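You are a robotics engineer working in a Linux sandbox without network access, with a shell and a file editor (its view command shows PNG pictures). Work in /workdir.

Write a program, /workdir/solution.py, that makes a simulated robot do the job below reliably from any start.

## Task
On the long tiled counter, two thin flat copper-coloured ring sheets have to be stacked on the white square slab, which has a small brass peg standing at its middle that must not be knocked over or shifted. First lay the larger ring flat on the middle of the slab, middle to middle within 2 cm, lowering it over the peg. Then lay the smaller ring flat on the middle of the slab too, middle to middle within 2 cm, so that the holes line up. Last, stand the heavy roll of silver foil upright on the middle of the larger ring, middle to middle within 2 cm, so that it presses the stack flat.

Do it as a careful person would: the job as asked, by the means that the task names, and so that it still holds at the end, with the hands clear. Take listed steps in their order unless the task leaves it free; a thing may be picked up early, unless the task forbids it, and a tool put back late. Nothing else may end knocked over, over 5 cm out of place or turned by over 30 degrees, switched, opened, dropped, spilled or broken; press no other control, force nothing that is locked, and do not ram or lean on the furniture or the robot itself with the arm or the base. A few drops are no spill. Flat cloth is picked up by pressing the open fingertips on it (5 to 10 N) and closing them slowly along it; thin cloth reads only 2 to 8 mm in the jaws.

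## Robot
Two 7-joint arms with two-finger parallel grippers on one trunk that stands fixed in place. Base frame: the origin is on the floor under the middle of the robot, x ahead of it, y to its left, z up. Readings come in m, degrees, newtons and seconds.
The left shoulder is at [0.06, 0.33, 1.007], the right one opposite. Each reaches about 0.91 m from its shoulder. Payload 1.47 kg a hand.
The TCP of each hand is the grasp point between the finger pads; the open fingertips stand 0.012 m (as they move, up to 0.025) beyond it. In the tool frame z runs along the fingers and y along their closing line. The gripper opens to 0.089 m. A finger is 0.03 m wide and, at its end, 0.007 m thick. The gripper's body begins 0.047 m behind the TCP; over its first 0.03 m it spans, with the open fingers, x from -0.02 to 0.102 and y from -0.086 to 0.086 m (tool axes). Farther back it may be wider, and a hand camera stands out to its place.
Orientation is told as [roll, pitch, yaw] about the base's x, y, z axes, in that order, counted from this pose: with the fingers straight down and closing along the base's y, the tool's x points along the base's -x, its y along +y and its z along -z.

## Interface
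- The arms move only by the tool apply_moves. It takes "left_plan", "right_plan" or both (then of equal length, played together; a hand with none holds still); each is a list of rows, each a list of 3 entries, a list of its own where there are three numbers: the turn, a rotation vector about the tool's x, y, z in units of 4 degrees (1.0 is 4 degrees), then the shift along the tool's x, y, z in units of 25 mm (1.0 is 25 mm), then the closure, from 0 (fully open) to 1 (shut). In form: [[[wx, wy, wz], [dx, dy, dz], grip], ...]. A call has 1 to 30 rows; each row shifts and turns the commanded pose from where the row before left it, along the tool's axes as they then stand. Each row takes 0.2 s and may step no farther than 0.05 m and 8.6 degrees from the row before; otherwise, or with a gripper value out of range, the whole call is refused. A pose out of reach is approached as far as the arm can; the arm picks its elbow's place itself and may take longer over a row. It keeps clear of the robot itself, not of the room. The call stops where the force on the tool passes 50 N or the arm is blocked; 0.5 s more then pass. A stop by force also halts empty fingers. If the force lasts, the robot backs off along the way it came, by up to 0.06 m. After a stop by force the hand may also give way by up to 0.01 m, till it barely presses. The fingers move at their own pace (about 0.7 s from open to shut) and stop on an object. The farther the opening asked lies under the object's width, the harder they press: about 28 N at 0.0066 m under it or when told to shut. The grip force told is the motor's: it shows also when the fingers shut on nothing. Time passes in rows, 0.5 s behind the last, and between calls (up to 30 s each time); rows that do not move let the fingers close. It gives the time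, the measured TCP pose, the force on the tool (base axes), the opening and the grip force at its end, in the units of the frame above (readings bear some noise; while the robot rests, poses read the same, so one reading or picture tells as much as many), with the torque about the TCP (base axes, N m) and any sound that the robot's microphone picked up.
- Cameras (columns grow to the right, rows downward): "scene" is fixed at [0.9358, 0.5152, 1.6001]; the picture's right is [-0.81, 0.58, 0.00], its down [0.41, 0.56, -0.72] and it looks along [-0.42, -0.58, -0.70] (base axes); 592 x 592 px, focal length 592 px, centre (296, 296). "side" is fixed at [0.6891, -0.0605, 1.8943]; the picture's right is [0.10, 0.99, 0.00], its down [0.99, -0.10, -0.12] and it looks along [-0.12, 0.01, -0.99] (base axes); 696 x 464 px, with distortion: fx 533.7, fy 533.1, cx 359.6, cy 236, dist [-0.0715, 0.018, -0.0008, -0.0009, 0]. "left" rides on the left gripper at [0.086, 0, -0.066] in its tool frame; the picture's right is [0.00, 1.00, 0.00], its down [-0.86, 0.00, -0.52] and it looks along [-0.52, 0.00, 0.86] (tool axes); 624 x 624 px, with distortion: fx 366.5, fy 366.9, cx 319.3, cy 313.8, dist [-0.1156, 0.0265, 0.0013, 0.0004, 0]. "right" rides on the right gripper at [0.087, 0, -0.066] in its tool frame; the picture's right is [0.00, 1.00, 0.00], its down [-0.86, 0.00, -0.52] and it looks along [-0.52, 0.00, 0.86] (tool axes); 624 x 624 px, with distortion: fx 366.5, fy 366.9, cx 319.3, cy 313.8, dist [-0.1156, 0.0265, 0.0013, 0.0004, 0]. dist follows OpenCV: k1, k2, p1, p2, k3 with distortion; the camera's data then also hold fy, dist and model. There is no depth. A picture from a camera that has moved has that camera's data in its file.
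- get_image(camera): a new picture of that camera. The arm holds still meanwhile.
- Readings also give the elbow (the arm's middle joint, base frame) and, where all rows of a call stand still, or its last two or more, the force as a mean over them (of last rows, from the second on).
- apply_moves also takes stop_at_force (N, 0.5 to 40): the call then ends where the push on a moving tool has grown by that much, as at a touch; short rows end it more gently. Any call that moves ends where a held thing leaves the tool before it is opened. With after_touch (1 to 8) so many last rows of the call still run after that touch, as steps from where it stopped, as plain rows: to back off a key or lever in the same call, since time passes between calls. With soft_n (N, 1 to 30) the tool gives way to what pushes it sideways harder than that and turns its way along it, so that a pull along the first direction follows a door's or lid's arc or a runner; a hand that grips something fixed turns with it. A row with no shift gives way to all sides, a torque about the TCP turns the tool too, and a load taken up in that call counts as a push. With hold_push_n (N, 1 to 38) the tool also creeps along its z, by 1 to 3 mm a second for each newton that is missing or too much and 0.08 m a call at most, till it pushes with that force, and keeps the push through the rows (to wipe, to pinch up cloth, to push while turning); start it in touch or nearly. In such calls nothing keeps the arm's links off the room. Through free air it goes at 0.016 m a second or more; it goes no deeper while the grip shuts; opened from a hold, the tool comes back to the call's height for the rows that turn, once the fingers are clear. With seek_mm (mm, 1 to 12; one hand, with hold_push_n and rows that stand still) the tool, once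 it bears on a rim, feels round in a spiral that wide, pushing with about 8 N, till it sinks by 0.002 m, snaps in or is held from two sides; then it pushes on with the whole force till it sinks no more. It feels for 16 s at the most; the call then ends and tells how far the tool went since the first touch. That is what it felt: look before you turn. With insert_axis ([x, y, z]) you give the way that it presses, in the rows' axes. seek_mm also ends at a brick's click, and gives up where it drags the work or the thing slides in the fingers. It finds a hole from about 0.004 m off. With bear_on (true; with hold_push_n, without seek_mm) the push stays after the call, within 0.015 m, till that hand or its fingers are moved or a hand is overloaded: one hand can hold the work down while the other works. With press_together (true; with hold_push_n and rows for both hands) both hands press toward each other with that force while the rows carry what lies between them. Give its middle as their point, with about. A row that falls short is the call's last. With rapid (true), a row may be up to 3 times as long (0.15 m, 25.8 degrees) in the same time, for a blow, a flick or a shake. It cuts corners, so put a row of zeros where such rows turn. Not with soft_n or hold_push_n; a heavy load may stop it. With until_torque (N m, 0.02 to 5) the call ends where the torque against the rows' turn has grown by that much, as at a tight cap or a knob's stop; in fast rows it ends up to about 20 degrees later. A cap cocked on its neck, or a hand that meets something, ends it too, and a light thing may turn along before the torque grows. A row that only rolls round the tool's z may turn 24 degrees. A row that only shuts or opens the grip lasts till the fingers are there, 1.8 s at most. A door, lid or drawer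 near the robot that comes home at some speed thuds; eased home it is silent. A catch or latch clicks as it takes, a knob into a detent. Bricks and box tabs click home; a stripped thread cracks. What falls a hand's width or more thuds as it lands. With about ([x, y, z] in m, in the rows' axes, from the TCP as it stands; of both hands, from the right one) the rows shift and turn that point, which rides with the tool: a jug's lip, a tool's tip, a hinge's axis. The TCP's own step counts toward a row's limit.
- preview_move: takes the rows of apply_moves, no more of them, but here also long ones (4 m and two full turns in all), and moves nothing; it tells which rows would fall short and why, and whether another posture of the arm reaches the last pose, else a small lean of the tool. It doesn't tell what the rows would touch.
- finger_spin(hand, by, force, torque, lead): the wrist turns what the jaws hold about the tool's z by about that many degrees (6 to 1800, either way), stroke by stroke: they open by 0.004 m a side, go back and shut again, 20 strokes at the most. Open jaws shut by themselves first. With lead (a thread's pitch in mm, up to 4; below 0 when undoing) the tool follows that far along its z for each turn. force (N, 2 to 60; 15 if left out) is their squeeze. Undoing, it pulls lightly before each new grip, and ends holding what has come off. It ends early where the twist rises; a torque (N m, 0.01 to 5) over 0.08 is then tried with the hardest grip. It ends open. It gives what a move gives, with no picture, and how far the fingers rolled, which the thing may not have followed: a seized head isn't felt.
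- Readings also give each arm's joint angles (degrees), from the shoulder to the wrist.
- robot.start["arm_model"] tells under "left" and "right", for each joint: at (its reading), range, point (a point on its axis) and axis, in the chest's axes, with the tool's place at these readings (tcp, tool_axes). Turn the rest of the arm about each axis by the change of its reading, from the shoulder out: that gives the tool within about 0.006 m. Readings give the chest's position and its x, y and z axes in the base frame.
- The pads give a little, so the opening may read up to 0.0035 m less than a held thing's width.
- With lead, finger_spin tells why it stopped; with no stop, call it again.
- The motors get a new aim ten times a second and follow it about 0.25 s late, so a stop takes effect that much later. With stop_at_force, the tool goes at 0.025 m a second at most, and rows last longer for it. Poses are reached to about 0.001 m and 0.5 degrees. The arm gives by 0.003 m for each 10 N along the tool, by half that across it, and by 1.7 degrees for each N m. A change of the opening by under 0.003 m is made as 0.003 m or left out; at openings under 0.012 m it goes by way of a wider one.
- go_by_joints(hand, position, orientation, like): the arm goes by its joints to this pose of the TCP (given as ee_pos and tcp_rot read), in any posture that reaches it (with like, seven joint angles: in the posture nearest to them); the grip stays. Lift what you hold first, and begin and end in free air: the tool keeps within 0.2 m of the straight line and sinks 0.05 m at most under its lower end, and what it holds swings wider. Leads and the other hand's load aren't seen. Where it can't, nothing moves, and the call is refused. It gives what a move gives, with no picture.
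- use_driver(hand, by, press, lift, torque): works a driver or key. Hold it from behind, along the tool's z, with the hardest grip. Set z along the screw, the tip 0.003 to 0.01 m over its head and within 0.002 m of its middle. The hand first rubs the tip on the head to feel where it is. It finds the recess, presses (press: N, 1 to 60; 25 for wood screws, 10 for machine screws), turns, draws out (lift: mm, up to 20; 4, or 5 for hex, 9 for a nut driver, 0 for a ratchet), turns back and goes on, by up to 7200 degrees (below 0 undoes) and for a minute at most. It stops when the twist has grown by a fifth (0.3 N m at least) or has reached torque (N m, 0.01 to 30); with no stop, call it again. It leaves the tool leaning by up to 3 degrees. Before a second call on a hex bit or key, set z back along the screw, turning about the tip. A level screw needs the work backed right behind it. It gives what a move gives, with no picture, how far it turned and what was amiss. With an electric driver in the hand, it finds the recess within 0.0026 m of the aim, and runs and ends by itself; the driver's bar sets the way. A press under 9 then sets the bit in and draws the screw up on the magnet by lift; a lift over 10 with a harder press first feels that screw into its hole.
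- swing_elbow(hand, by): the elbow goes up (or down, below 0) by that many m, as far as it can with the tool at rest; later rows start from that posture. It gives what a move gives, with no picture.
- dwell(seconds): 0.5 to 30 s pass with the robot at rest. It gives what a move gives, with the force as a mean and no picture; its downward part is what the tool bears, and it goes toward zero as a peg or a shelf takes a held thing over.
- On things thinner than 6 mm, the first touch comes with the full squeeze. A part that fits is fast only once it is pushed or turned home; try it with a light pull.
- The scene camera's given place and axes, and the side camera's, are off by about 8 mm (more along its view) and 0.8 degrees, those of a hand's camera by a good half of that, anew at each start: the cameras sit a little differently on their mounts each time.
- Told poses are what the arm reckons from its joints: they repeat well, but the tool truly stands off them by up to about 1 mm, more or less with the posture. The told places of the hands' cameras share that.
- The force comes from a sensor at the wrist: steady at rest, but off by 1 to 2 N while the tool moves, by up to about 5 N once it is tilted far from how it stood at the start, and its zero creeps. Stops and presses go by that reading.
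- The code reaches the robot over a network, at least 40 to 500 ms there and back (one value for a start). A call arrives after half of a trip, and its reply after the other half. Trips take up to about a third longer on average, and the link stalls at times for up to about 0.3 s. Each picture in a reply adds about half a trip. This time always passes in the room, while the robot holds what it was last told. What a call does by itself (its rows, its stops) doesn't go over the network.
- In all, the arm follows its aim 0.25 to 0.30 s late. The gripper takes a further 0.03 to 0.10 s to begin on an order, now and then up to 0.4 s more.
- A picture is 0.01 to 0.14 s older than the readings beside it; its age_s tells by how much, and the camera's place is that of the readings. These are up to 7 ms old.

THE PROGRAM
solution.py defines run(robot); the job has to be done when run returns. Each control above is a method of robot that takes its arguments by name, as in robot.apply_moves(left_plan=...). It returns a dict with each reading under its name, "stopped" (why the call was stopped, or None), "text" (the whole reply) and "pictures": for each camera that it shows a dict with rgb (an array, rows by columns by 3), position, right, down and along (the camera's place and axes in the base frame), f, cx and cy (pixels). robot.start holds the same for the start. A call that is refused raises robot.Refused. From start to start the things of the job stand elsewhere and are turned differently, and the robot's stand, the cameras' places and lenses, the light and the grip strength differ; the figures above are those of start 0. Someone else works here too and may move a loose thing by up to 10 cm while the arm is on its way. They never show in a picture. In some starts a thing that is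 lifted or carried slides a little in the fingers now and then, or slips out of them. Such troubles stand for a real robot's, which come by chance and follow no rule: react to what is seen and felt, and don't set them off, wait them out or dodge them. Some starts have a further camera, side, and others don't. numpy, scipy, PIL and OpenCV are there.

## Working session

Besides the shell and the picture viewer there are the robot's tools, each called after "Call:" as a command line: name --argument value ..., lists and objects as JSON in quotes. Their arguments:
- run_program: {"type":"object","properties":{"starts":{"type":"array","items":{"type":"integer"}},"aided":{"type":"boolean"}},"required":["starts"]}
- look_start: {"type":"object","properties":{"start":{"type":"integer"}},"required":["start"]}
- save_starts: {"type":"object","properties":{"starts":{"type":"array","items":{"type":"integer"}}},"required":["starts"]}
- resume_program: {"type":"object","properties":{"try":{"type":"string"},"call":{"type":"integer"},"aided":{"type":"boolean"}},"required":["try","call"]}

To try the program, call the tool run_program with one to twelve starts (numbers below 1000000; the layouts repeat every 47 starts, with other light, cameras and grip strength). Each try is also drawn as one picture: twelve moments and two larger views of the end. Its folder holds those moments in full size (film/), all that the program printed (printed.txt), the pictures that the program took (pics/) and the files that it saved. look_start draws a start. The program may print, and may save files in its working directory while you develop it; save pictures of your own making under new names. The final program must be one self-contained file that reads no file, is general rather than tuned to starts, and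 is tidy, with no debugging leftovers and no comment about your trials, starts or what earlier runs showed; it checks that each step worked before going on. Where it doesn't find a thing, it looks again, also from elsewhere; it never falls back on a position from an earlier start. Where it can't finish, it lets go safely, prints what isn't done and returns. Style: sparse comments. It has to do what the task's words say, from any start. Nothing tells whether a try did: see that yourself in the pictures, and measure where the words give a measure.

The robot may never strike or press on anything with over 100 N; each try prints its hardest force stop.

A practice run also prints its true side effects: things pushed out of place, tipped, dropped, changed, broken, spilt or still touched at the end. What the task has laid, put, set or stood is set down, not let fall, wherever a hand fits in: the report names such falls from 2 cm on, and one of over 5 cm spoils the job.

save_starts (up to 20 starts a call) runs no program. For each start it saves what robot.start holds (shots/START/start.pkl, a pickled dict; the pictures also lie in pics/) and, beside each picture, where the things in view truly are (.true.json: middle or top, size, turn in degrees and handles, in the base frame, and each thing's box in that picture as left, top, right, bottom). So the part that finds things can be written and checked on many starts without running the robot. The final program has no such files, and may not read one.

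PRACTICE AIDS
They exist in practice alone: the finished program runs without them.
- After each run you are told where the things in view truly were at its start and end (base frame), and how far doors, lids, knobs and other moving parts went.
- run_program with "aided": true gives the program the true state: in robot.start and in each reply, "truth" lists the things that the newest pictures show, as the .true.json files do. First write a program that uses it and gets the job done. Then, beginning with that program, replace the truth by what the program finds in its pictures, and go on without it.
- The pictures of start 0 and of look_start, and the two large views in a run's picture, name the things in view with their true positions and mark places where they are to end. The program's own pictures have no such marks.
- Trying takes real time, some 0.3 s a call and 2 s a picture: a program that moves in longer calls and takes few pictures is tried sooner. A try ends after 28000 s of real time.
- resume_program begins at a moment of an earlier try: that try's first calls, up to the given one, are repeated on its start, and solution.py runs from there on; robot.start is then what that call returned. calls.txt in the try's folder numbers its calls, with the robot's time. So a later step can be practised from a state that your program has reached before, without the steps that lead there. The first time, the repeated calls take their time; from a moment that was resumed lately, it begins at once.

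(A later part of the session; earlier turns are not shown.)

```bash
cd /workdir; wc -l src/*; cat dev/build.sh; cat src/a_vision.py
```

```text
  328 src/a_vision.py
  162 src/b_arm.py
  349 src/c_plan.py
  474 src/d_job.py
 1313 total
#!/bin/sh
cd /workdir; cat src/a_vision.py src/b_arm.py src/c_plan.py > dev/sol.py
[ -f src/d_job.py ] && cat src/d_job.py >> dev/sol.py
cp dev/sol.py solution.py
for x in "$@"; do cat dev/$x >> solution.py; done
"""Stack two copper rings and a roll of foil over the peg on the slab."""
from collections import namedtuple
from contextlib import suppress
from itertools import cycle

import cv2
import numpy as np
from scipy.ndimage import distance_transform_edt, gaussian_filter1d, map_coordinates
from scipy.optimize import least_squares
from scipy.spatial.transform import Rotation

Part = namedtuple('Part', 'name outer inner height')
LARGE = Part('large ring', 0.0497, 0.026, 0.003)
SMALL = Part('small ring', 0.0357, 0.010, 0.003)
ROLL = Part('foil roll', 0.050, 0.0178, 0.065)
PEG = Part('peg', 0.007, 0.0, 0.021)
PARTS = (LARGE, SMALL, ROLL)
SLAB_HALF = np.array([0.13, 0.10])
SLAB_HEIGHT = 0.012

UP = np.array([0.0, 0.0, 1.0])
DOWN = np.diag([-1.0, 1.0, -1.0])
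OPEN = 0.089

# A part's place: the middle of its top face and that face's normal.
Place = namedtuple('Place', 'top normal')


class Trouble(Exception):
    """A step did not work."""


class Stuck(Trouble):
    """A step did not work, and trying it again is unlikely to help."""


def norm(v):
    return np.linalg.norm(v, axis=-1)


def unit(v):
    return np.asarray(v, float) / max(norm(v), 1e-9)


def heading(degrees):
    return np.array([np.cos(np.radians(degrees)), np.sin(np.radians(degrees)), 0.0])


def bearing(v):
    return np.degrees(np.arctan2(v[1], v[0]))


def flat(v):
    return np.array([v[0], v[1], 0.0])


def at_height(v, z):
    return np.array([v[0], v[1], z])


def tilt_of(normal):
    return np.degrees(np.arccos(np.clip(normal[2], -1, 1)))


def axes_of(normal):
    x, y, z = normal
    return np.array([[1 - x * x / (1 + z), -x * y / (1 + z), x],
                     [-x * y / (1 + z), 1 - y * y / (1 + z), y],
                     [-x, -y, z]])


def leaning(toward, degrees):
    return UP * np.cos(np.radians(degrees)) - heading(toward) * np.sin(np.radians(degrees))


def circle(count):
    angle = np.arange(count) * 2 * np.pi / count
    return np.column_stack([np.cos(angle), np.sin(angle), 0 * angle])


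# ---------------------------------------------------------------- seeing

class View:
    def __init__(self, picture):
        rgb = np.asarray(picture['rgb'], np.float32)
        self.position = np.array(picture['position'], float)
        self.axes = np.column_stack([picture['right'], picture['down'], picture['along']])
        self.focal = np.array([picture['f'], picture.get('fy', picture['f'])], float)
        self.middle = np.array([picture['cx'], picture['cy']], float)
        self.dist = np.array(picture.get('dist', np.zeros(5)), float)
        grey = rgb.mean(axis=2)
        low, high = np.percentile(grey, [55, 90])
        white = np.median(rgb[(grey >= low) & (grey <= high)], axis=0)
        red, green, blue = np.moveaxis(rgb / white, 2, 0)
        self.grey = (red + green + blue) / 3
        self.blue = blue
        self.brown = red - blue
        self.warm = (red - blue) / (red + blue + 0.1)
        self.yellow = (green - blue - 0.6 * (red - green)) / (self.grey + 0.05)
        self.masked = np.zeros_like(self.grey)

    def pixels(self, local):
        depth = np.where(local[..., 2] > 0.01, local[..., 2], np.nan)
        x, y = local[..., 0] / depth, local[..., 1] / depth
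        k1, k2, p1, p2, k3 = self.dist
        r = x * x + y * y
        gain = np.where(r < 3, 1 + r * (k1 + r * (k2 + r * k3)), np.nan)
        bent = [x * gain + 2 * p1 * x * y + p2 * (r + 2 * x * x), y * gain + 2 * p2 * x * y + p1 * (r + 2 * y * y)]
        return np.nan_to_num(self.middle + self.focal * np.stack(bent, -1), nan=-99)

    def project(self, points):
        return self.pixels((points - self.position) @ self.axes)

    def sample(self, layer, points):
        return read(layer, self.project(points))

    def mask(self, ring, top):
        """Mark a known ring, so that it is not taken for a piece of another that overlaps it."""
        rims = [self.project(top + circle(48) * radius) for radius in (ring.outer + 0.002, ring.inner - 0.002)]
        if (rims[0] != -99).all():
            cv2.fillPoly(self.masked, np.int32(rims), 1)


def read(layer, pixels):
    return map_coordinates(layer, [pixels[..., 1], pixels[..., 0]], order=1, cval=np.nan)


def peaks(profiles, border):
    """Place and worth of each row's highest point, between its samples."""
    rows = np.arange(len(profiles))
    values = np.nan_to_num(profiles)
    best = values[:, border:-border].argmax(axis=1) + border
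    before, top, after = (values[rows, best + k] for k in (-1, 0, 1))
    good = (top > before) & (top >= after) & np.isfinite(profiles).all(axis=1)
    return best, 0.5 * (before - after) / np.minimum(before - 2 * top + after, -1e-9), good


def finger_outline():
    """Points on the open fingers' outline as the hand camera sees it, with the way out of the finger."""
    edges = [((-11, 0, 9.6), (11, 0, 9.6), (0, 0, 1)), ((-14, 0, 6), (-14, 0, -20), (-1, 0, 0)),
             ((16, 2.3, 8.9), (16, 5.7, 8.9), (0, 0, 1)), ((16, 7, 7), (16, 7, -5), (0, 1, 0)),
             ((16, 8.2, -10), (16, 8.2, -27), (0, 1, 0))]
    points = np.vstack([np.linspace(a, b, 10) for a, b, _ in edges]) / 1000 + [0, 0.0444, 0]
    out = np.repeat([o for _, _, o in edges], 10, axis=0)
    return np.vstack([points, points * [1, -1, 1]]), np.vstack([out, out * [1, -1, 1]])


def fit_mount(view, position, axes):
    """The hand camera's true place in the tool frame, from where it sees the open fingers."""
    points, out = finger_outline()

    def seen(x, where):
        return view.pixels((where - position - x[:3]) @ (Rotation.from_rotvec(x[3:]).as_matrix() @ axes))

    light = np.log(cv2.GaussianBlur(view.grey, (0, 0), 0.8) + 0.1)
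    centre = seen(np.zeros(6), points)
    tangent = np.gradient(centre.reshape(-1, 10, 2), axis=1).reshape(-1, 2)
    across = tangent[:, ::-1] * [1, -1] / norm(tangent)[:, None]
    across *= np.sign(((seen(np.zeros(6), points + out * 0.001) - centre) * across).sum(axis=1))[:, None]
    steps = np.arange(-9, 10) * 0.0015
    shifts = np.stack(np.meshgrid(steps, steps, steps), -1).reshape(-1, 1, 3)
    pixels = view.pixels((points - position - shifts) @ axes)
    contrast = np.nan_to_num(read(light, pixels + 4 * across) - read(light, pixels - 4 * across))
    x = np.r_[shifts[contrast.mean(axis=1).argmax(), 0], 0, 0, 0]
    for reach in (9, 7, 4):
        steps = np.arange(-reach, reach + 0.1, 0.5)
        centre = seen(x, points)
        profiles = read(view.grey, centre[:, None] + steps[:, None] * across[:, None])
        slope = gaussian_filter1d(profiles, 1.5, axis=1, order=1)
        best, fraction, good = peaks(slope, 2)
        good &= np.nan_to_num(slope).max(axis=1) > 0.03
        edge = centre + (steps[best] + 0.5 * fraction)[:, None] * across

        def misses(x):
            off = ((seen(x, points) - edge) * across).sum(axis=1)[good]
            return np.r_[off, x[:3] / 0.004, x[3:] / 0.0007]

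        x = x + least_squares(lambda d: misses(x + d), np.zeros(6), loss='soft_l1', f_scale=0.7, x_scale=0.001).x
    if (abs(misses(x)[:-6]) < 1.5).sum() < 0.7 * len(points):
        return None
    return position + x[:3], Rotation.from_rotvec(x[3:]).as_matrix() @ axes


def band_mean(layer, known, inner, outer, step):
    size = int(outer / step) + 1
    radius = np.hypot(*np.mgrid[-size:size + 1, -size:size + 1]) * step
    kernel = np.clip((outer - radius) / step + 0.5, 0, 1) * (np.clip((radius - inner) / step + 0.5, 0, 1) if inner else 1)
    kernel = (kernel / kernel.sum()).astype(np.float32)
    return cv2.filter2D(np.where(known, layer, 0).astype(np.float32), -1, kernel, borderType=cv2.BORDER_CONSTANT)


def spot(view, part, centre, half, step=0.002, normal=UP):
    """The likeliest middle of a part on a plane, and how well it matches, up to 1."""
    wide = np.add(half, part.outer + 0.03)
    a, b = np.mgrid[-wide[0]:wide[0]:step, -wide[1]:wide[1]:step]
    grid = centre + np.stack([a, b, 0 * a], -1) @ axes_of(normal).T
    pixels = view.project(grid)
    warm = read(view.warm, pixels)
    known = np.isfinite(warm)
    copper = np.clip((warm - 0.10) / 0.12, 0, 1)

    def mean(layer, inner, outer):
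        return band_mean(layer, known, inner, outer, step)

    if part is PEG:
        brass = np.clip((read(view.yellow, pixels) - 0.1) / 0.2, 0, 1) * copper
        bright = np.clip(read(view.grey, pixels) / 0.6, 0, 1)
        score = mean(brass, 0, 0.007) * mean(bright, 0.018, 0.024) - 2 * mean(brass, 0.018, 0.034)
    elif part is ROLL:
        card, grey = np.clip((warm - 0.04) / 0.1, 0, 1), read(view.grey, pixels)
        bore = np.maximum(mean(grey, 0, 0.012), mean(grey, 0, 0.005))
        dark = np.clip((0.75 - bore / np.maximum(mean(grey, 0.016, 0.020), 0.01)) / 0.2, 0, 1)
        plain = np.clip((grey - 0.1) / 0.2, 0, 1) * (1 - card)
        score = mean(card, 0.015, 0.019) * dark * mean(plain, 0.026, 0.040) ** 2
    else:
        bright = np.clip((read(view.grey, pixels) - 0.2) / 0.15, 0, 1)
        stray = copper * (1 - read(view.masked, pixels))
        score = (mean(copper * bright, part.inner + 0.003, part.outer - 0.003)
                 - 0.7 * mean(stray, max(0, part.inner - 0.012), part.inner - 0.003)
                 - mean(stray, part.outer + 0.003, part.outer + 0.010))
    score[(abs(a) > half[0]) | (abs(b) > half[1])] = -1
    best = np.unravel_index(score.argmax(), score.shape)
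    return grid[best], float(score[best])


def trace(view, part, place, reach):
    """Sight lines that graze a part's rims, each with its rim's radius and depth under the top."""
    spokes = circle(90) @ axes_of(place.normal).T
    steps = np.arange(-reach - 0.002, reach + 0.002, 0.00025)
    rows, found, count = np.arange(len(spokes)), [], 0
    for radius, out in [(part.inner, 1)] if part is ROLL else [(part.outer, 1), (part.inner, -1)]:
        wall_shows = ((view.position - place.top - radius * spokes) * spokes).sum(axis=1) * out > 0
        depth = np.where(wall_shows & (part is not ROLL), part.height, 0)
        rim = place.top - depth[:, None] * place.normal
        pixels = view.project(rim[:, None] + spokes[:, None] * (radius + out * steps)[:, None])
        warm = read(view.warm, pixels)
        if part is ROLL:
            brown = gaussian_filter1d(read(view.brown, pixels), 3, axis=1)
            best, fraction, good = peaks(brown, 8)
            good &= (warm[rows, best] > 0.2) & (brown[rows, best] > 1.1 * brown[rows, best - 8])
        else:
            blue = read(view.blue, pixels)
            best, fraction, good = peaks(gaussian_filter1d(blue, 2, axis=1, order=1), 8)
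            good &= (warm[rows, best - 8] > 0.15) & (blue[rows, best + 8] > 1.25 * blue[rows, best - 8])
            good &= warm[rows, best + 8] < warm[rows, best - 8] - 0.08
        points = rim + spokes * (radius + out * (steps[best] + 0.00025 * fraction))[:, None]
        good &= view.sample(view.masked, points) == 0
        count += (~(view.sample(view.masked, rim + spokes * radius) > 0)).sum()
        found.append(np.column_stack([points - view.position, 0 * depth + radius, depth])[good])
    return np.vstack(found), max(count, len(spokes))


def fit_part(view, part, guess, freedom=3, reach=0.006):
    """Fit a ring or the roll's core: 2 keeps it in its plane, 3 frees its height, 5 its tilt too."""
    place = guess
    for span in (reach, 0.003, 0.002):
        lines, count = trace(view, part, place, span)
        if len(lines) < 0.25 * count:
            return None
        frame = axes_of(place.normal)

        def moved(x):
            x = np.r_[x, np.zeros(5 - len(x))]
            return Place(place.top + frame @ x[:3], unit(frame @ [x[3] * 20, x[4] * 20, 1]))

        def misses(x):
            top, normal = moved(x)
            far = ((top - view.position) @ normal - lines[:, 4]) / (lines[:, :3] @ normal)
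            hit = view.position + lines[:, :3] * far[:, None] + lines[:, 4:] * normal
            return np.r_[norm(hit - top) - lines[:, 3], 0.01 * x]

        fit = least_squares(misses, np.zeros(freedom), loss='cauchy', f_scale=0.0005, x_scale=0.001)
        place = moved(fit.x)
    return place if (abs(fit.fun[:-freedom]) < 0.0007).sum() > 0.33 * count else None


def fit_peg(view, top):
    """Slide a model of the peg until its outline lies on the edge of the brass."""
    rim = circle(48)
    model = np.vstack([rim * 0.0068 - UP * PEG.height, rim * 0.0068 - UP * 0.008, rim * 0.0036 - UP * 0.001])
    pixels = view.project(top + model)
    hull = cv2.convexHull(pixels.astype(np.float32), returnPoints=False)[:, 0]
    if pixels.min() < 0 or len(hull) < 8:
        return None
    hull = np.r_[hull, hull[0]]
    length = np.r_[0, np.cumsum(norm(np.diff(pixels[hull], axis=0)))]
    outline = np.column_stack([np.interp(np.arange(48) * length[-1] / 48, length, axis) for axis in model[hull].T])
    pixels = view.project(top + outline)
    across = (np.roll(pixels, -1, axis=0) - np.roll(pixels, 1, axis=0))[:, ::-1] * [1, -1]
    across *= np.sign(((pixels - pixels.mean(axis=0)) * across).sum()) / norm(across)[:, None]
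    brass = cv2.GaussianBlur(view.yellow + 0.3 * view.warm, (0, 0), 0.6)
    millimetre = 0.001 * view.focal[0] / norm(top - view.position)

    def contrast(shifts):
        pixels = view.project(top + outline + shifts[:, None])
        reach = max(1.2, 0.7 * millimetre) * across
        return np.nan_to_num(read(brass, pixels - reach) - read(brass, pixels + reach))

    best = np.zeros(3)
    for step in (0.0006, 0.0001):
        shifts = best + np.moveaxis(np.mgrid[-9:10, -9:10, 0:1], 0, -1).reshape(-1, 3) * step
        best = shifts[contrast(shifts).mean(axis=1).argmax()]
    return top + best if (contrast(best[None]) > 0.07).mean() > 0.6 else None


def slide_to(view, point, z):
    return view.position + (point - view.position) * (z - view.position[2]) / (point[2] - view.position[2])


def slab_turn(views, middle):
    """The bearing of the slab's long side, from the edges that the pictures show round its middle."""
    along = np.linspace(-0.9, 0.9, 19)[:, None, None]
    across = np.arange(-0.02, 0.021, 0.002)[None, :, None]

    def contrast(view, turn):
        total = 0
        for side in range(4):
            out, way = heading(turn + 90 * side), heading(turn + 90 * side + 90)
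            points = middle + out * (SLAB_HALF[side % 2] + across) + way * SLAB_HALF[1 - side % 2] * along
            step = -np.diff(view.sample(view.grey, points), axis=1)
            total += np.clip(np.nan_to_num(step), -0.04, 0.04).mean(axis=0).max()
        return total

    return max(range(0, 180, 2), key=lambda turn: sum(contrast(view, turn) for view in views))


def looks_bare(view, points):
    return (view.sample(view.grey, points) > 0.6) & (abs(view.sample(view.warm, points)) < 0.12)
```

```bash
cd /workdir; cat src/b_arm.py src/c_plan.py
```

```text
# ---------------------------------------------------------------- moving

SHOULDERS = {'left': np.array([0.06, 0.33, 1.007]), 'right': np.array([0.06, -0.33, 1.007])}


class Pose(namedtuple('Pose', 'at yaw up')):
    """A tool pose: the TCP, the unwrapped turn, and the direction opposite to the fingers."""

    @property
    def axes(self):
        c, s, _ = heading(self.yaw)
        return axes_of(self.up) @ np.array([[c, -s, 0], [s, c, 0], [0, 0, 1]]) @ DOWN

    def points(self, local):
        return self.at + local @ self.axes.T

    def shifted(self, by):
        return self._replace(at=self.at + by)

    def back(self, distance):
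        return self.shifted(self.up * distance)

    def distance(self, other):
        return norm(self.at - other.at) + abs(self.yaw - other.yaw) / 2000

    def toward(self, goal, step, turn):
        angle = abs(goal.yaw - self.yaw) + np.degrees(norm(goal.up - self.up)) * 1.1
        count = max(1, int(np.ceil(max(norm(goal.at - self.at) / step, angle / turn))))
        return [Pose(self.at + (goal.at - self.at) * t, self.yaw + (goal.yaw - self.yaw) * t,
                     unit(self.up + (goal.up - self.up) * t)) for t in np.arange(1, count + 1) / count]


def pose_with(local, point, yaw, up):
    """The pose that brings a point of the tool frame to a point of the room."""
    return Pose(point - Pose(0, yaw, up).axes @ local, yaw, up)


def tip_length(opening):
    """The fingers swing on links, so their tips move out as they close."""
    return np.sqrt(0.055 ** 2 - (opening / 2 - 0.009) ** 2) - 0.030


def azimuth(hand, point):
    return bearing(point - SHOULDERS[hand])


def reaches(hand, *poses, spare=0.006):
    for pose in poses:
        wrist = pose.back(0.247).at - SHOULDERS[hand]
        along = wrist @ pose.up
        stretch = np.hypot(along, norm(wrist - along * pose.up) - 0.076)
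        if stretch > 0.6489 - spare or not 30 < azimuth(hand, pose.at) - pose.yaw < 330:
            return False
    return True


class Arm:
    def __init__(self, robot, name):
        self.robot, self.name, self.state = robot, name, robot.start
        self.opening = OPEN
        self.grip, self.lost, self.origin = None, None, None
        self.senses = np.sign(np.array(robot.start['arm_model'][name]['axis'])[:, 2])
        wrist_roll = self.senses[-1] * self.reading('joint angles')[-1]
        self.pose = self.measured(azimuth(name, self.reading('ee_pos')) - 180 + wrist_roll)
        self.mount_error = None

    def reading(self, key):
        return np.array(self.state[f'{self.name}_{key}'], float)

    @property
    def width(self):
        return float(self.reading('gripper_width'))

    @property
    def twist(self):
        """How far the shoulder is turned from the hand; much of it brings the joint to its stop on a long reach."""
        return abs(self.senses[0] * self.reading('joint angles')[0] - azimuth(self.name, self.pose.at))

    def untwist(self):
        like = self.reading('joint angles') * [0, 0, 0, 1, 0, 1, 1]
        like[0] = self.senses[0] * azimuth(self.name, self.pose.at)
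        with suppress(self.robot.Refused):
            self.state = self.robot.go_by_joints(hand=self.name, position=self.reading('ee_pos').tolist(),
                                                 orientation=self.reading('tcp_rot').tolist(), like=like.tolist())
            self.pose = self.measured()

    def measured(self, near_yaw=None):
        near_yaw = self.pose.yaw if near_yaw is None else near_yaw
        turned = Rotation.from_euler('xyz', self.reading('tcp_rot'), degrees=True).as_matrix()
        yaw = bearing(axes_of(turned[:, 2]).T @ turned[:, 0])
        return Pose(self.reading('ee_pos'), near_yaw + (yaw - near_yaw + 180) % 360 - 180, turned[:, 2])

    def view_of(self, picture):
        """The picture with its camera's place corrected by the mounting error, once that is known."""
        view, tool = View(picture), self.measured()
        if self.mount_error is None and self.width > OPEN - 0.001:
            position, axes = (view.position - tool.at) @ tool.axes, tool.axes.T @ view.axes
            fitted = fit_mount(view, position, axes)
            self.mount_error = fitted and ((fitted[0] - position) @ axes, axes.T @ fitted[1])
        if self.mount_error:
            view.position, view.axes = view.position + view.axes @ self.mount_error[0], view.axes @ self.mount_error[1]
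        return view

    def look(self):
        return self.view_of(self.robot.get_image(camera=self.name)['pictures'][self.name])

    def move(self, *goals, step=0.04, turn=8.0, guard=None, opening=None, pressing=False):
        """Go through the goals; with a guard in newtons, tell whether a touch ended the move."""
        path = [self.pose]
        for goal in goals:
            path += path[-1].toward(goal, step, turn)
        openings = np.linspace(self.opening, self.opening if opening is None else opening, len(path))
        rows = [[(Rotation.from_matrix(a.axes.T @ b.axes).as_rotvec(degrees=True) / 4).tolist(),
                 (a.axes.T @ (b.at - a.at) / 0.025).tolist(), float(np.clip(1 - width / OPEN, 0, 1))]
                for a, b, width in zip(path, path[1:], openings[1:])]
        options = {'stop_at_force': guard} if guard else {}
        for first in range(0, len(rows), 30):
            last = min(first + 30, len(rows))
            try:
                self.state = self.robot.apply_moves(**{f'{self.name}_plan': rows[first:last]}, **options)
            except self.robot.Refused as refusal:
                raise Trouble(f'a move was refused: {refusal}') from refusal
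            self.opening = openings[last]
            stopped = self.state['stopped']
            short = self.follow(path[first:last + 1], stopped, pressing)
            if stopped and 'left the tool' in stopped:
                if self.grip:
                    self.grip, self.lost = None, self.grip
                    raise Trouble('it slipped out of the fingers')
                return self.move(*goals[-1:], step=step, turn=turn, guard=guard, opening=opening, pressing=pressing)
            if stopped and guard:
                return True
            if stopped or short:
                raise Trouble(f'the {self.name} arm did not get there: {stopped or "out of reach"}')
        return False

    def follow(self, path, stopped, pressing):
        """Rows count from the commanded pose, which is steadier than its reading: keep track of it."""
        aim = path[-1]
        actual = self.measured((path[0].yaw + aim.yaw) / 2)
        if stopped:
            aim = min((pose for a, b in zip(path, path[1:]) for pose in [a] + a.toward(b, 0.0002, 0.2)), key=actual.distance)
        miss = norm(actual.at - aim.at)
        askew = abs(actual.yaw - aim.yaw) > 1.5 or norm(actual.up - aim.up) > 0.025
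        self.pose = actual if not pressing and (miss > 0.003 or askew) else aim
        return not pressing and miss > 0.015

    def shift(self, by, **options):
        return self.move(self.pose.shifted(by), **options)

    def set_fingers(self, opening, rows=1):
        self.move(*[self.pose] * rows, opening=opening, pressing=True)

    def settle_on(self, goal):
        self.move(goal, step=0.012)
        miss = goal.at - self.measured().at
        if norm(miss) > 0.001:
            self.shift(0.6 * miss)
        if norm(flat(goal.at - self.measured().at)) > 0.003:
            raise Trouble(f'the {self.name} arm did not quite get there')


# ---------------------------------------------------------------- planning

# How a part lies in the hand: the opening, and its top's middle and normal in the tool frame.
Grip = namedtuple('Grip', 'part opening top normal')
Grasp = namedtuple('Grasp', 'cost hand grip pose')
Delivery = namedtuple('Delivery', 'cost lean beside over')
Relay = namedtuple('Relay', 'hand grip pose end')
Drag = namedtuple('Drag', 'hand opening pose end')

HELD_WIDTH = {LARGE: (0.019, 0.032), SMALL: (0.066, 0.074), ROLL: (0.031, 0.043)}
STANDOFF = {LARGE: 0.014, SMALL: 0.014, ROLL: 0.045}
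HEADROOM = {LARGE: 0.006, SMALL: 0.006, ROLL: 0.024}
SPINS = range(45, 316, 15)


def grips_for(part, lean=0):
    """The small ring is pinched across; the others by their wall, with one finger in the hole."""
    if part is SMALL:
        return [Grip(part, 0.079, np.array([0, 0, tip_length(0.079) - part.height]), -UP)]
    if part is LARGE:
        opening, offset, depth = 0.042, 0.036, tip_length(0.042) - part.height
    else:
        opening, offset, depth = roll_opening(lean), 0.032, -0.013
    return [Grip(part, opening, np.array([0, side * offset, depth]), -UP) for side in (1, -1)]


def roll_opening(lean):
    """The opening that leaves the inner finger free in the core of the upright roll."""
    return min(OPEN, 0.057 + 0.094 * np.tan(np.radians(lean)))


def outward_spin(grip):
    """The turn of the hand with which leaning gains most reach and tips the part onto its near edge."""
    return 180 if grip.part is SMALL else 90 if grip.top[1] > 0 else 270


def hand_points(opening):
    half, tip = opening / 2, tip_length(opening)
    knuckle = max(half + 0.042, 0.06)
    boxes = [((-0.016, 0, 0.016), (half, half + 0.007 + 0.36 * up), (tip - up,)) for up in (0, 0.02, 0.04)] + [
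             ((-0.02, 0.02), (0.015, 0.045, knuckle), (-0.047, -0.077)),
             ((-0.04, 0, 0.04), (0, 0.03, 0.06), (-0.08, -0.12, -0.16, -0.2)),
             ((0.06, 0.102), (0, 0.025), (-0.047, -0.08))]
    points = np.vstack([np.stack(np.meshgrid(*box), -1).reshape(-1, 3) for box in boxes])
    return np.vstack([points, points * [1, -1, 1]])


def underside(grip):
    across = axes_of(-grip.normal)
    return grip.top - grip.normal * grip.part.height + circle(24) @ across.T * grip.part.outer


def loaded_points(grip):
    return np.vstack([hand_points(grip.opening), underside(grip)])


def carrying(grip, bottom, yaw, normal=UP):
    """The pose that holds a part with the middle of its underside at bottom."""
    up = unit(2 * normal - Pose(0, yaw, normal).axes @ grip.normal)
    return pose_with(grip.top - grip.normal * grip.part.height, bottom, yaw, up)


def lowest_at(pose, grip, z):
    return pose.shifted(UP * (z - pose.points(loaded_points(grip))[:, 2].min()))


class Bench:
    """What is known of the counter, and the plans that follow from it."""

    def __init__(self):
        self.counter = None
        self.turn = 0
        self.places = {}
        self.stack = []
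        self.tried = []
        self.grid = np.moveaxis(np.mgrid[0.34:0.95:0.01, -0.7:0.7:0.01, 0:1], 0, -1)[:, :, 0]
        self.bare = np.zeros(self.grid.shape[:2], bool)

    @property
    def slab(self):
        return self.counter + SLAB_HEIGHT

    @property
    def peg(self):
        return at_height(self.places[PEG].top, self.slab + PEG.height)

    @property
    def stack_top(self):
        return self.slab + sum(part.height for part in self.stack)

    def set_counter(self, z):
        rise, self.counter = z - self.counter, z
        self.places = {part: Place(top + UP * rise, normal) for part, (top, normal) in self.places.items()}

    def off_slab(self, points):
        local = (points - self.peg) @ np.column_stack([heading(self.turn), heading(self.turn + 90)])
        return norm(np.maximum(abs(local) - SLAB_HALF, 0))

    def support(self, points):
        rings = sum(part.height * (norm((points - self.places[part].top)[..., :2]) < part.outer) for part in self.stack)
        return np.where(self.off_slab(points) > 0, self.counter, self.slab + rings)

    def resting(self, part, point):
        """How a part comes to lie over a point: on the lowest plane that nothing sticks through."""
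        disc = np.vstack([circle(36) * radius for radius in np.linspace(0, part.outer, 9)])
        slopes = np.vstack([circle(24) * slope for slope in np.arange(0, 0.3, 0.015)])
        heights = (self.support(point + disc) - slopes @ disc.T).max(axis=1)
        normal = unit(UP - slopes[heights.argmin()])
        return Place(at_height(point, heights.min()) + normal * part.height, normal)

    def nearest_rest(self, part, seen):
        shifts = np.vstack([circle(1 + 6 * k) * 0.003 * k for k in range(4)])
        rests = [self.resting(part, seen.top - seen.normal * part.height + shift) for shift in shifts]
        return min(rests, key=lambda rest: norm(np.r_[rest.top - seen.top, 0.06 * (rest.normal - seen.normal)]))

    def gap(self, points, *ignore):
        """The least sideways distance from the points to anything that is as high as they are."""
        gaps = [0.1]
        if 'slab' not in ignore:
            gaps.append(self.off_slab(points[points[:, 2] < self.slab + 0.003]).min(initial=0.1))
        for part, place in self.places.items():
            if part not in ignore:
                low = points[points[:, 2] < place.top[2] + (0.008 if part is ROLL else 0.002)]
                gaps.append(norm(low[:, :2] - place.top[:2]).min(initial=1) - part.outer)
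        return min(gaps)

    def path_gap(self, hand, poses, shape, *ignore):
        path = poses[:1] + [pose for a, b in zip(poses, poses[1:]) for pose in a.toward(b, 0.015, 12)]
        if not reaches(hand, *path, spare=0.003):
            return -1
        return self.gap(np.vstack([pose.points(shape) for pose in path]), *ignore)

    def lookout(self, hand, point, yaw):
        """A pose clear of everything from which the hand's camera sees the point."""
        for lean in range(0, 66, 3):
            up = leaning(azimuth(hand, point), lean)
            height = max(0.085, self.counter + 0.125 - point[2])
            pose = pose_with(np.array([0.02, 0, height / up[2]]), point, yaw, up)
            if reaches(hand, pose, spare=0.012):
                return pose
        return None

    def grasps(self, hand, part, place, lean=0):
        """The roomiest grasp for each way of gripping; leaning, the fingers tip the part as they close."""
        toward = azimuth(hand, place.top)
        ignore = (part, 'slab', *self.stack) if place.top[2] - part.height > self.counter + 0.003 else (part,)
        top, up = place
        if lean:
            rim, up = heading(toward) * part.outer + UP * part.height, leaning(toward, lean)
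            top = top - rim + axes_of(up) @ rim
        found = []
        for grip in grips_for(part, lean):
            shape, options = hand_points(grip.opening), []
            for spin in [outward_spin(grip)] if lean else SPINS:
                pose = pose_with(grip.top, top, toward - spin, up)
                near = pose.back(STANDOFF[part])
                above = reaches(hand, pose, near) and self.lookout(hand, place.top, pose.yaw)
                gap = self.path_gap(hand, [above, near, pose], shape, *ignore) if above else -1
                if gap > 0.005:
                    cost = abs(spin - outward_spin(grip)) / 1000 - 10 * min(gap, 0.03) + 200 * self.dip(pose, grip)
                    repeats = sum(pose.distance(earlier) < 0.025 for earlier in self.tried)
                    options.append(Grasp(cost + 0.2 * repeats, hand, grip, pose))
            found += sorted(options, key=lambda option: option.cost)[:1]
        return sorted(found, key=lambda option: option.cost)

    def dip(self, pose, grip):
        """How far the closing fingertips would have to dip into what lies under them; below zero there is room."""
        tips = pose.points(hand_points(grip.opening - 0.005))
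        return max(-0.003, (self.support(tips) - tips[:, 2]).max())

    def over_peg(self, hand, grip, yaw, lean):
        part, toward, tipped = grip.part, azimuth(hand, self.peg), np.radians(lean)
        bottom = (self.peg + UP * (HEADROOM[part] + part.inner * np.sin(tipped))
                  - heading(toward) * 0.4 * part.outer * (1 - np.cos(tipped)))
        pose = carrying(grip, bottom, yaw, leaning(toward, lean))
        room_for_finger = 0.008 * unit(flat(pose.at - bottom)) * (part is LARGE)
        return pose.shifted(room_for_finger)

    def deliveries(self, hand, grip, start=None):
        """Poses beside and over the peg, the handiest first; the hand leans only as far as its reach demands."""
        part, toward, shape = grip.part, azimuth(hand, self.peg), loaded_points(grip)
        found = []
        for lean in range(0, 33):
            for spin in [outward_spin(grip) + k for k in (0, -10, 10)] if lean else SPINS:
                over = self.over_peg(hand, grip, toward - spin, lean)
                beside = over.shifted(heading(over.yaw) * (part.outer + 0.022))
                down = lowest_at(over, grip, self.stack_top + 0.004)
                poses = [self.low(beside, grip), beside, over, down, down.back(STANDOFF[part])]
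                if reaches(hand, *poses) and self.path_gap(hand, poses, shape, part, PEG, *self.stack) > 0.008:
                    effort = 2 * norm(beside.at - start.at) + abs(over.yaw - start.yaw) / 1000 if start else 0
                    found.append(Delivery(effort + lean / 20, lean, beside, over))
            if found:
                break
        return sorted(found, key=lambda delivery: delivery.cost)

    def delivery(self, hand, grip, start):
        """The best delivery that there is a low way to, and that way."""
        for delivery in self.deliveries(hand, grip, start)[:8]:
            route = self.route(hand, grip, self.low(start, grip), self.low(delivery.beside, grip))
            if route:
                return delivery._replace(cost=delivery.cost + 0.1 * len(route)), route
        return None

    def low(self, pose, grip):
        """The pose at carrying height: a ring has little way to fall, the roll has room to sag."""
        return lowest_at(pose, grip, self.slab + 0.03 if grip.part is ROLL else self.stack_top + 0.007)

    def way_out(self, pose, grip):
        """Up to carrying height, away from what the part is touching; from on or round the peg, by way of above it."""
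        part, away = grip.part, flat(pose.points(grip.top) - self.peg)
        if norm(away) > part.outer + 0.012:
            low, shape = self.low(pose, grip), loaded_points(grip)
            nudged = [low] + [low.shifted(way) for way in circle(12) * 0.01]
            return [max(nudged, key=lambda pose: min(0.007, self.gap(pose.points(shape), part)))]
        round_peg = norm(away) < part.inner
        eased = pose.shifted(UP * 0.003 + (-0.2 * away if round_peg else 0.003 * unit(away)))
        high = lowest_at(eased, grip, self.peg[2] + HEADROOM[part])
        out = high.shifted((heading(180) if round_peg else unit(away)) * (part.outer + 0.022) - away)
        return [eased, high, out, self.low(out, grip)]

    def route(self, hand, grip, start, goal):
        """A low way round the roll and the peg; the roomiest one if none is roomy enough."""
        sagged = underside(grip) + [0, 0, 0.02 * (grip.part is ROLL)]
        shape, ignore = np.vstack([loaded_points(grip), sagged]), (grip.part,)
        detours = [at_height(np.add(start.at, goal.at) / 2 + radius * way, 0)
                   for radius in (0.04, 0.08, 0.12, 0.16, 0.22) for way in circle(12)]
        detours.sort(key=lambda via: norm(flat(via - start.at)) + norm(flat(via - goal.at)))
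        routes = [[goal]] + [[self.low(Pose(via, yaw, up), grip), goal] for via in detours
                             for yaw, up in (((start.yaw + goal.yaw) / 2, unit(start.up + goal.up)), start[1:], goal[1:])]
        wanted = min(0.02, 0.9 * min(self.gap(end.points(shape), *ignore) for end in (start, goal)))
        best_gap, best = 0.003, None
        for route in routes:
            gap = self.path_gap(hand, [start] + route, shape, *ignore)
            if gap > best_gap:
                best_gap, best = gap, route
                if gap >= wanted:
                    break
        return best

    def rest_pose(self, grip, pose, origin):
        """The first pose on the way back to the origin in which the part would lie on the bare counter."""
        for back in [pose] + pose.toward(origin, 0.01, 5):
            rim = at_height(back.points(grip.top), self.counter) + circle(24) * grip.part.outer
            if self.gap(rim, grip.part) > 0.015:
                return back._replace(up=origin.up)
        return origin

    def note_bare(self, view):
        self.bare |= looks_bare(view, self.grid + UP * self.counter)
        for place in self.places.values():
            self.bare |= norm((self.grid - place.top)[..., :2]) < 0.06

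    def free_spots(self, part):
        """Bare places on the counter, the nearest to the part first."""
        top_only = self.bare & np.pad(self.bare, ((4, 0), (0, 0)))[:-4]  # the front face looks like the top
        roomy = distance_transform_edt(np.pad(top_only, 1))[1:-1, 1:-1] * 0.01 > part.outer + 0.03
        spots = self.grid[::2, ::2][roomy[::2, ::2]] + UP * self.counter
        for centre in spots[np.argsort(norm(spots - self.places[part].top))]:
            near = min(norm(flat(centre - shoulder)) for shoulder in SHOULDERS.values()) < 0.72
            if near and self.gap(centre + circle(24) * part.outer, part) > 0.025:
                yield Place(centre + UP * part.height, UP)

    def best_stacking(self, hands, part, place, lean=0):
        options = []
        for hand in hands:
            for grasp in self.grasps(hand, part, place, lean):
                way = self.way_out(grasp.pose, grasp.grip)
                plan = reaches(hand, *way, spare=0) and self.delivery(hand, grasp.grip, way[-1])
                if plan:
                    options.append(grasp._replace(cost=grasp.cost + plan[0].cost))
        return min(options, key=lambda option: option.cost, default=None)

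    def usable(self, hands, part, place, to_stack=True):
        """Whether one of the hands can take the part from there, with reach to spare."""
        for hand in hands:
            farther = place._replace(top=place.top + heading(azimuth(hand, place.top)) * 0.02)
            if self.grasps(hand, part, farther) and (not to_stack or self.best_stacking([hand], part, place)):
                return True
        return False

    def placers(self, part):
        """The hands that can put the part over the peg with little or the least lean."""
        plans = {hand: [plan for grip in grips_for(part) for plan in self.deliveries(hand, grip)] for hand in SHOULDERS}
        leans = {hand: min(plan.lean for plan in plans[hand]) for hand in plans if plans[hand]}
        return [hand for hand in sorted(leans, key=leans.get) if leans[hand] <= max(6, min(leans.values()) + 2)]

    def relay(self, grasp, takers):
        """Where to set a part down for the other hand."""
        _, hand, grip, start = grasp
        for place in self.free_spots(grip.part):
            if self.usable(takers, grip.part, place):
                toward = azimuth(hand, place.top)
                for spin in sorted(SPINS, key=lambda spin: abs(toward - spin - start.yaw))[:10]:
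                    pose = pose_with(grip.top, place.top, toward - spin, UP)
                    poses = [pose.back(max(0.03, STANDOFF[grip.part])), pose]
                    if (reaches(hand, *poses) and self.path_gap(hand, poses, hand_points(grip.opening), grip.part) > 0.015
                            and self.route(hand, grip, self.way_out(start, grip)[-1], self.low(pose, grip))):
                        return Relay(hand, grip, start, pose)
        return None

    def hooks(self, hand, part):
        """Leaning poses with the corner of a fingertip in a ring's hole."""
        top = self.places[part].top
        toward, floor = azimuth(hand, top), at_height(top, self.support(top))
        opening, sides = (0.014, [0]) if part is LARGE else (0.042, [0.0245, -0.0245])
        found = []
        for side in sides:
            corner = np.array([-0.015, side, tip_length(opening)])
            for lean in range(25, 61, 2):
                pose = pose_with(corner, floor, toward - 180, leaning(toward, lean))
                above = reaches(hand, pose, pose.shifted(UP * 0.014)) and self.lookout(hand, top, pose.yaw)
                if above:
                    ignore = (part, 'slab') if floor[2] > self.counter else (part,)
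                    if self.path_gap(hand, [above, pose.shifted(UP * 0.014), pose], hand_points(opening), *ignore) > 0.005:
                        found.append((lean, hand, opening, pose))
                    break
        return found

    def drag(self, part, takers, to_stack):
        """A straight pull that brings a ring to where one of the takers can pinch it."""
        top = self.places[part].top
        hooks = sorted((hook for hand in SHOULDERS for hook in self.hooks(hand, part)), key=lambda hook: hook[0])
        rim = at_height(top, self.counter) + circle(24) * part.outer
        room = min(0.012, 0.8 * self.gap(rim, part))
        for place in self.free_spots(part) if hooks else []:
            way = flat(place.top - top)
            if min(self.gap(rim + way * t, part) for t in np.linspace(0, 1, 16)) < room:
                continue
            for _, hand, opening, start in hooks:
                end = start.shifted(way + unit(way) * (part.inner - 0.005 - opening / 2 * (part is LARGE)))
                above = self.lookout(hand, place.top, end.yaw)
                if (above and self.path_gap(hand, [start, end, end.shifted(UP * 0.014), above], hand_points(opening), part) > 0.008
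                        and self.usable(takers, part, place, to_stack)):
                    return Drag(hand, opening, start, end)
        return None

    def next_step(self, part):
        """The grasp for stacking the part, or else a relay or a drag that brings it within reach."""
        place, placers = self.places[part], self.placers(part)
        others = [hand for hand in SHOULDERS if hand not in placers]
        for lean in (0, 4, 8, 12, 16) if part is ROLL else (0,):
            relays = (self.relay(grasp, placers) for hand in others for grasp in self.grasps(hand, part, place, lean))
            step = (self.best_stacking(placers, part, place, lean) or next(filter(None, relays), None)
                    or self.best_stacking(others, part, place, lean))
            if step:
                return step
        return None if part is ROLL else self.drag(part, placers, True) or self.drag(part, others, False)
```

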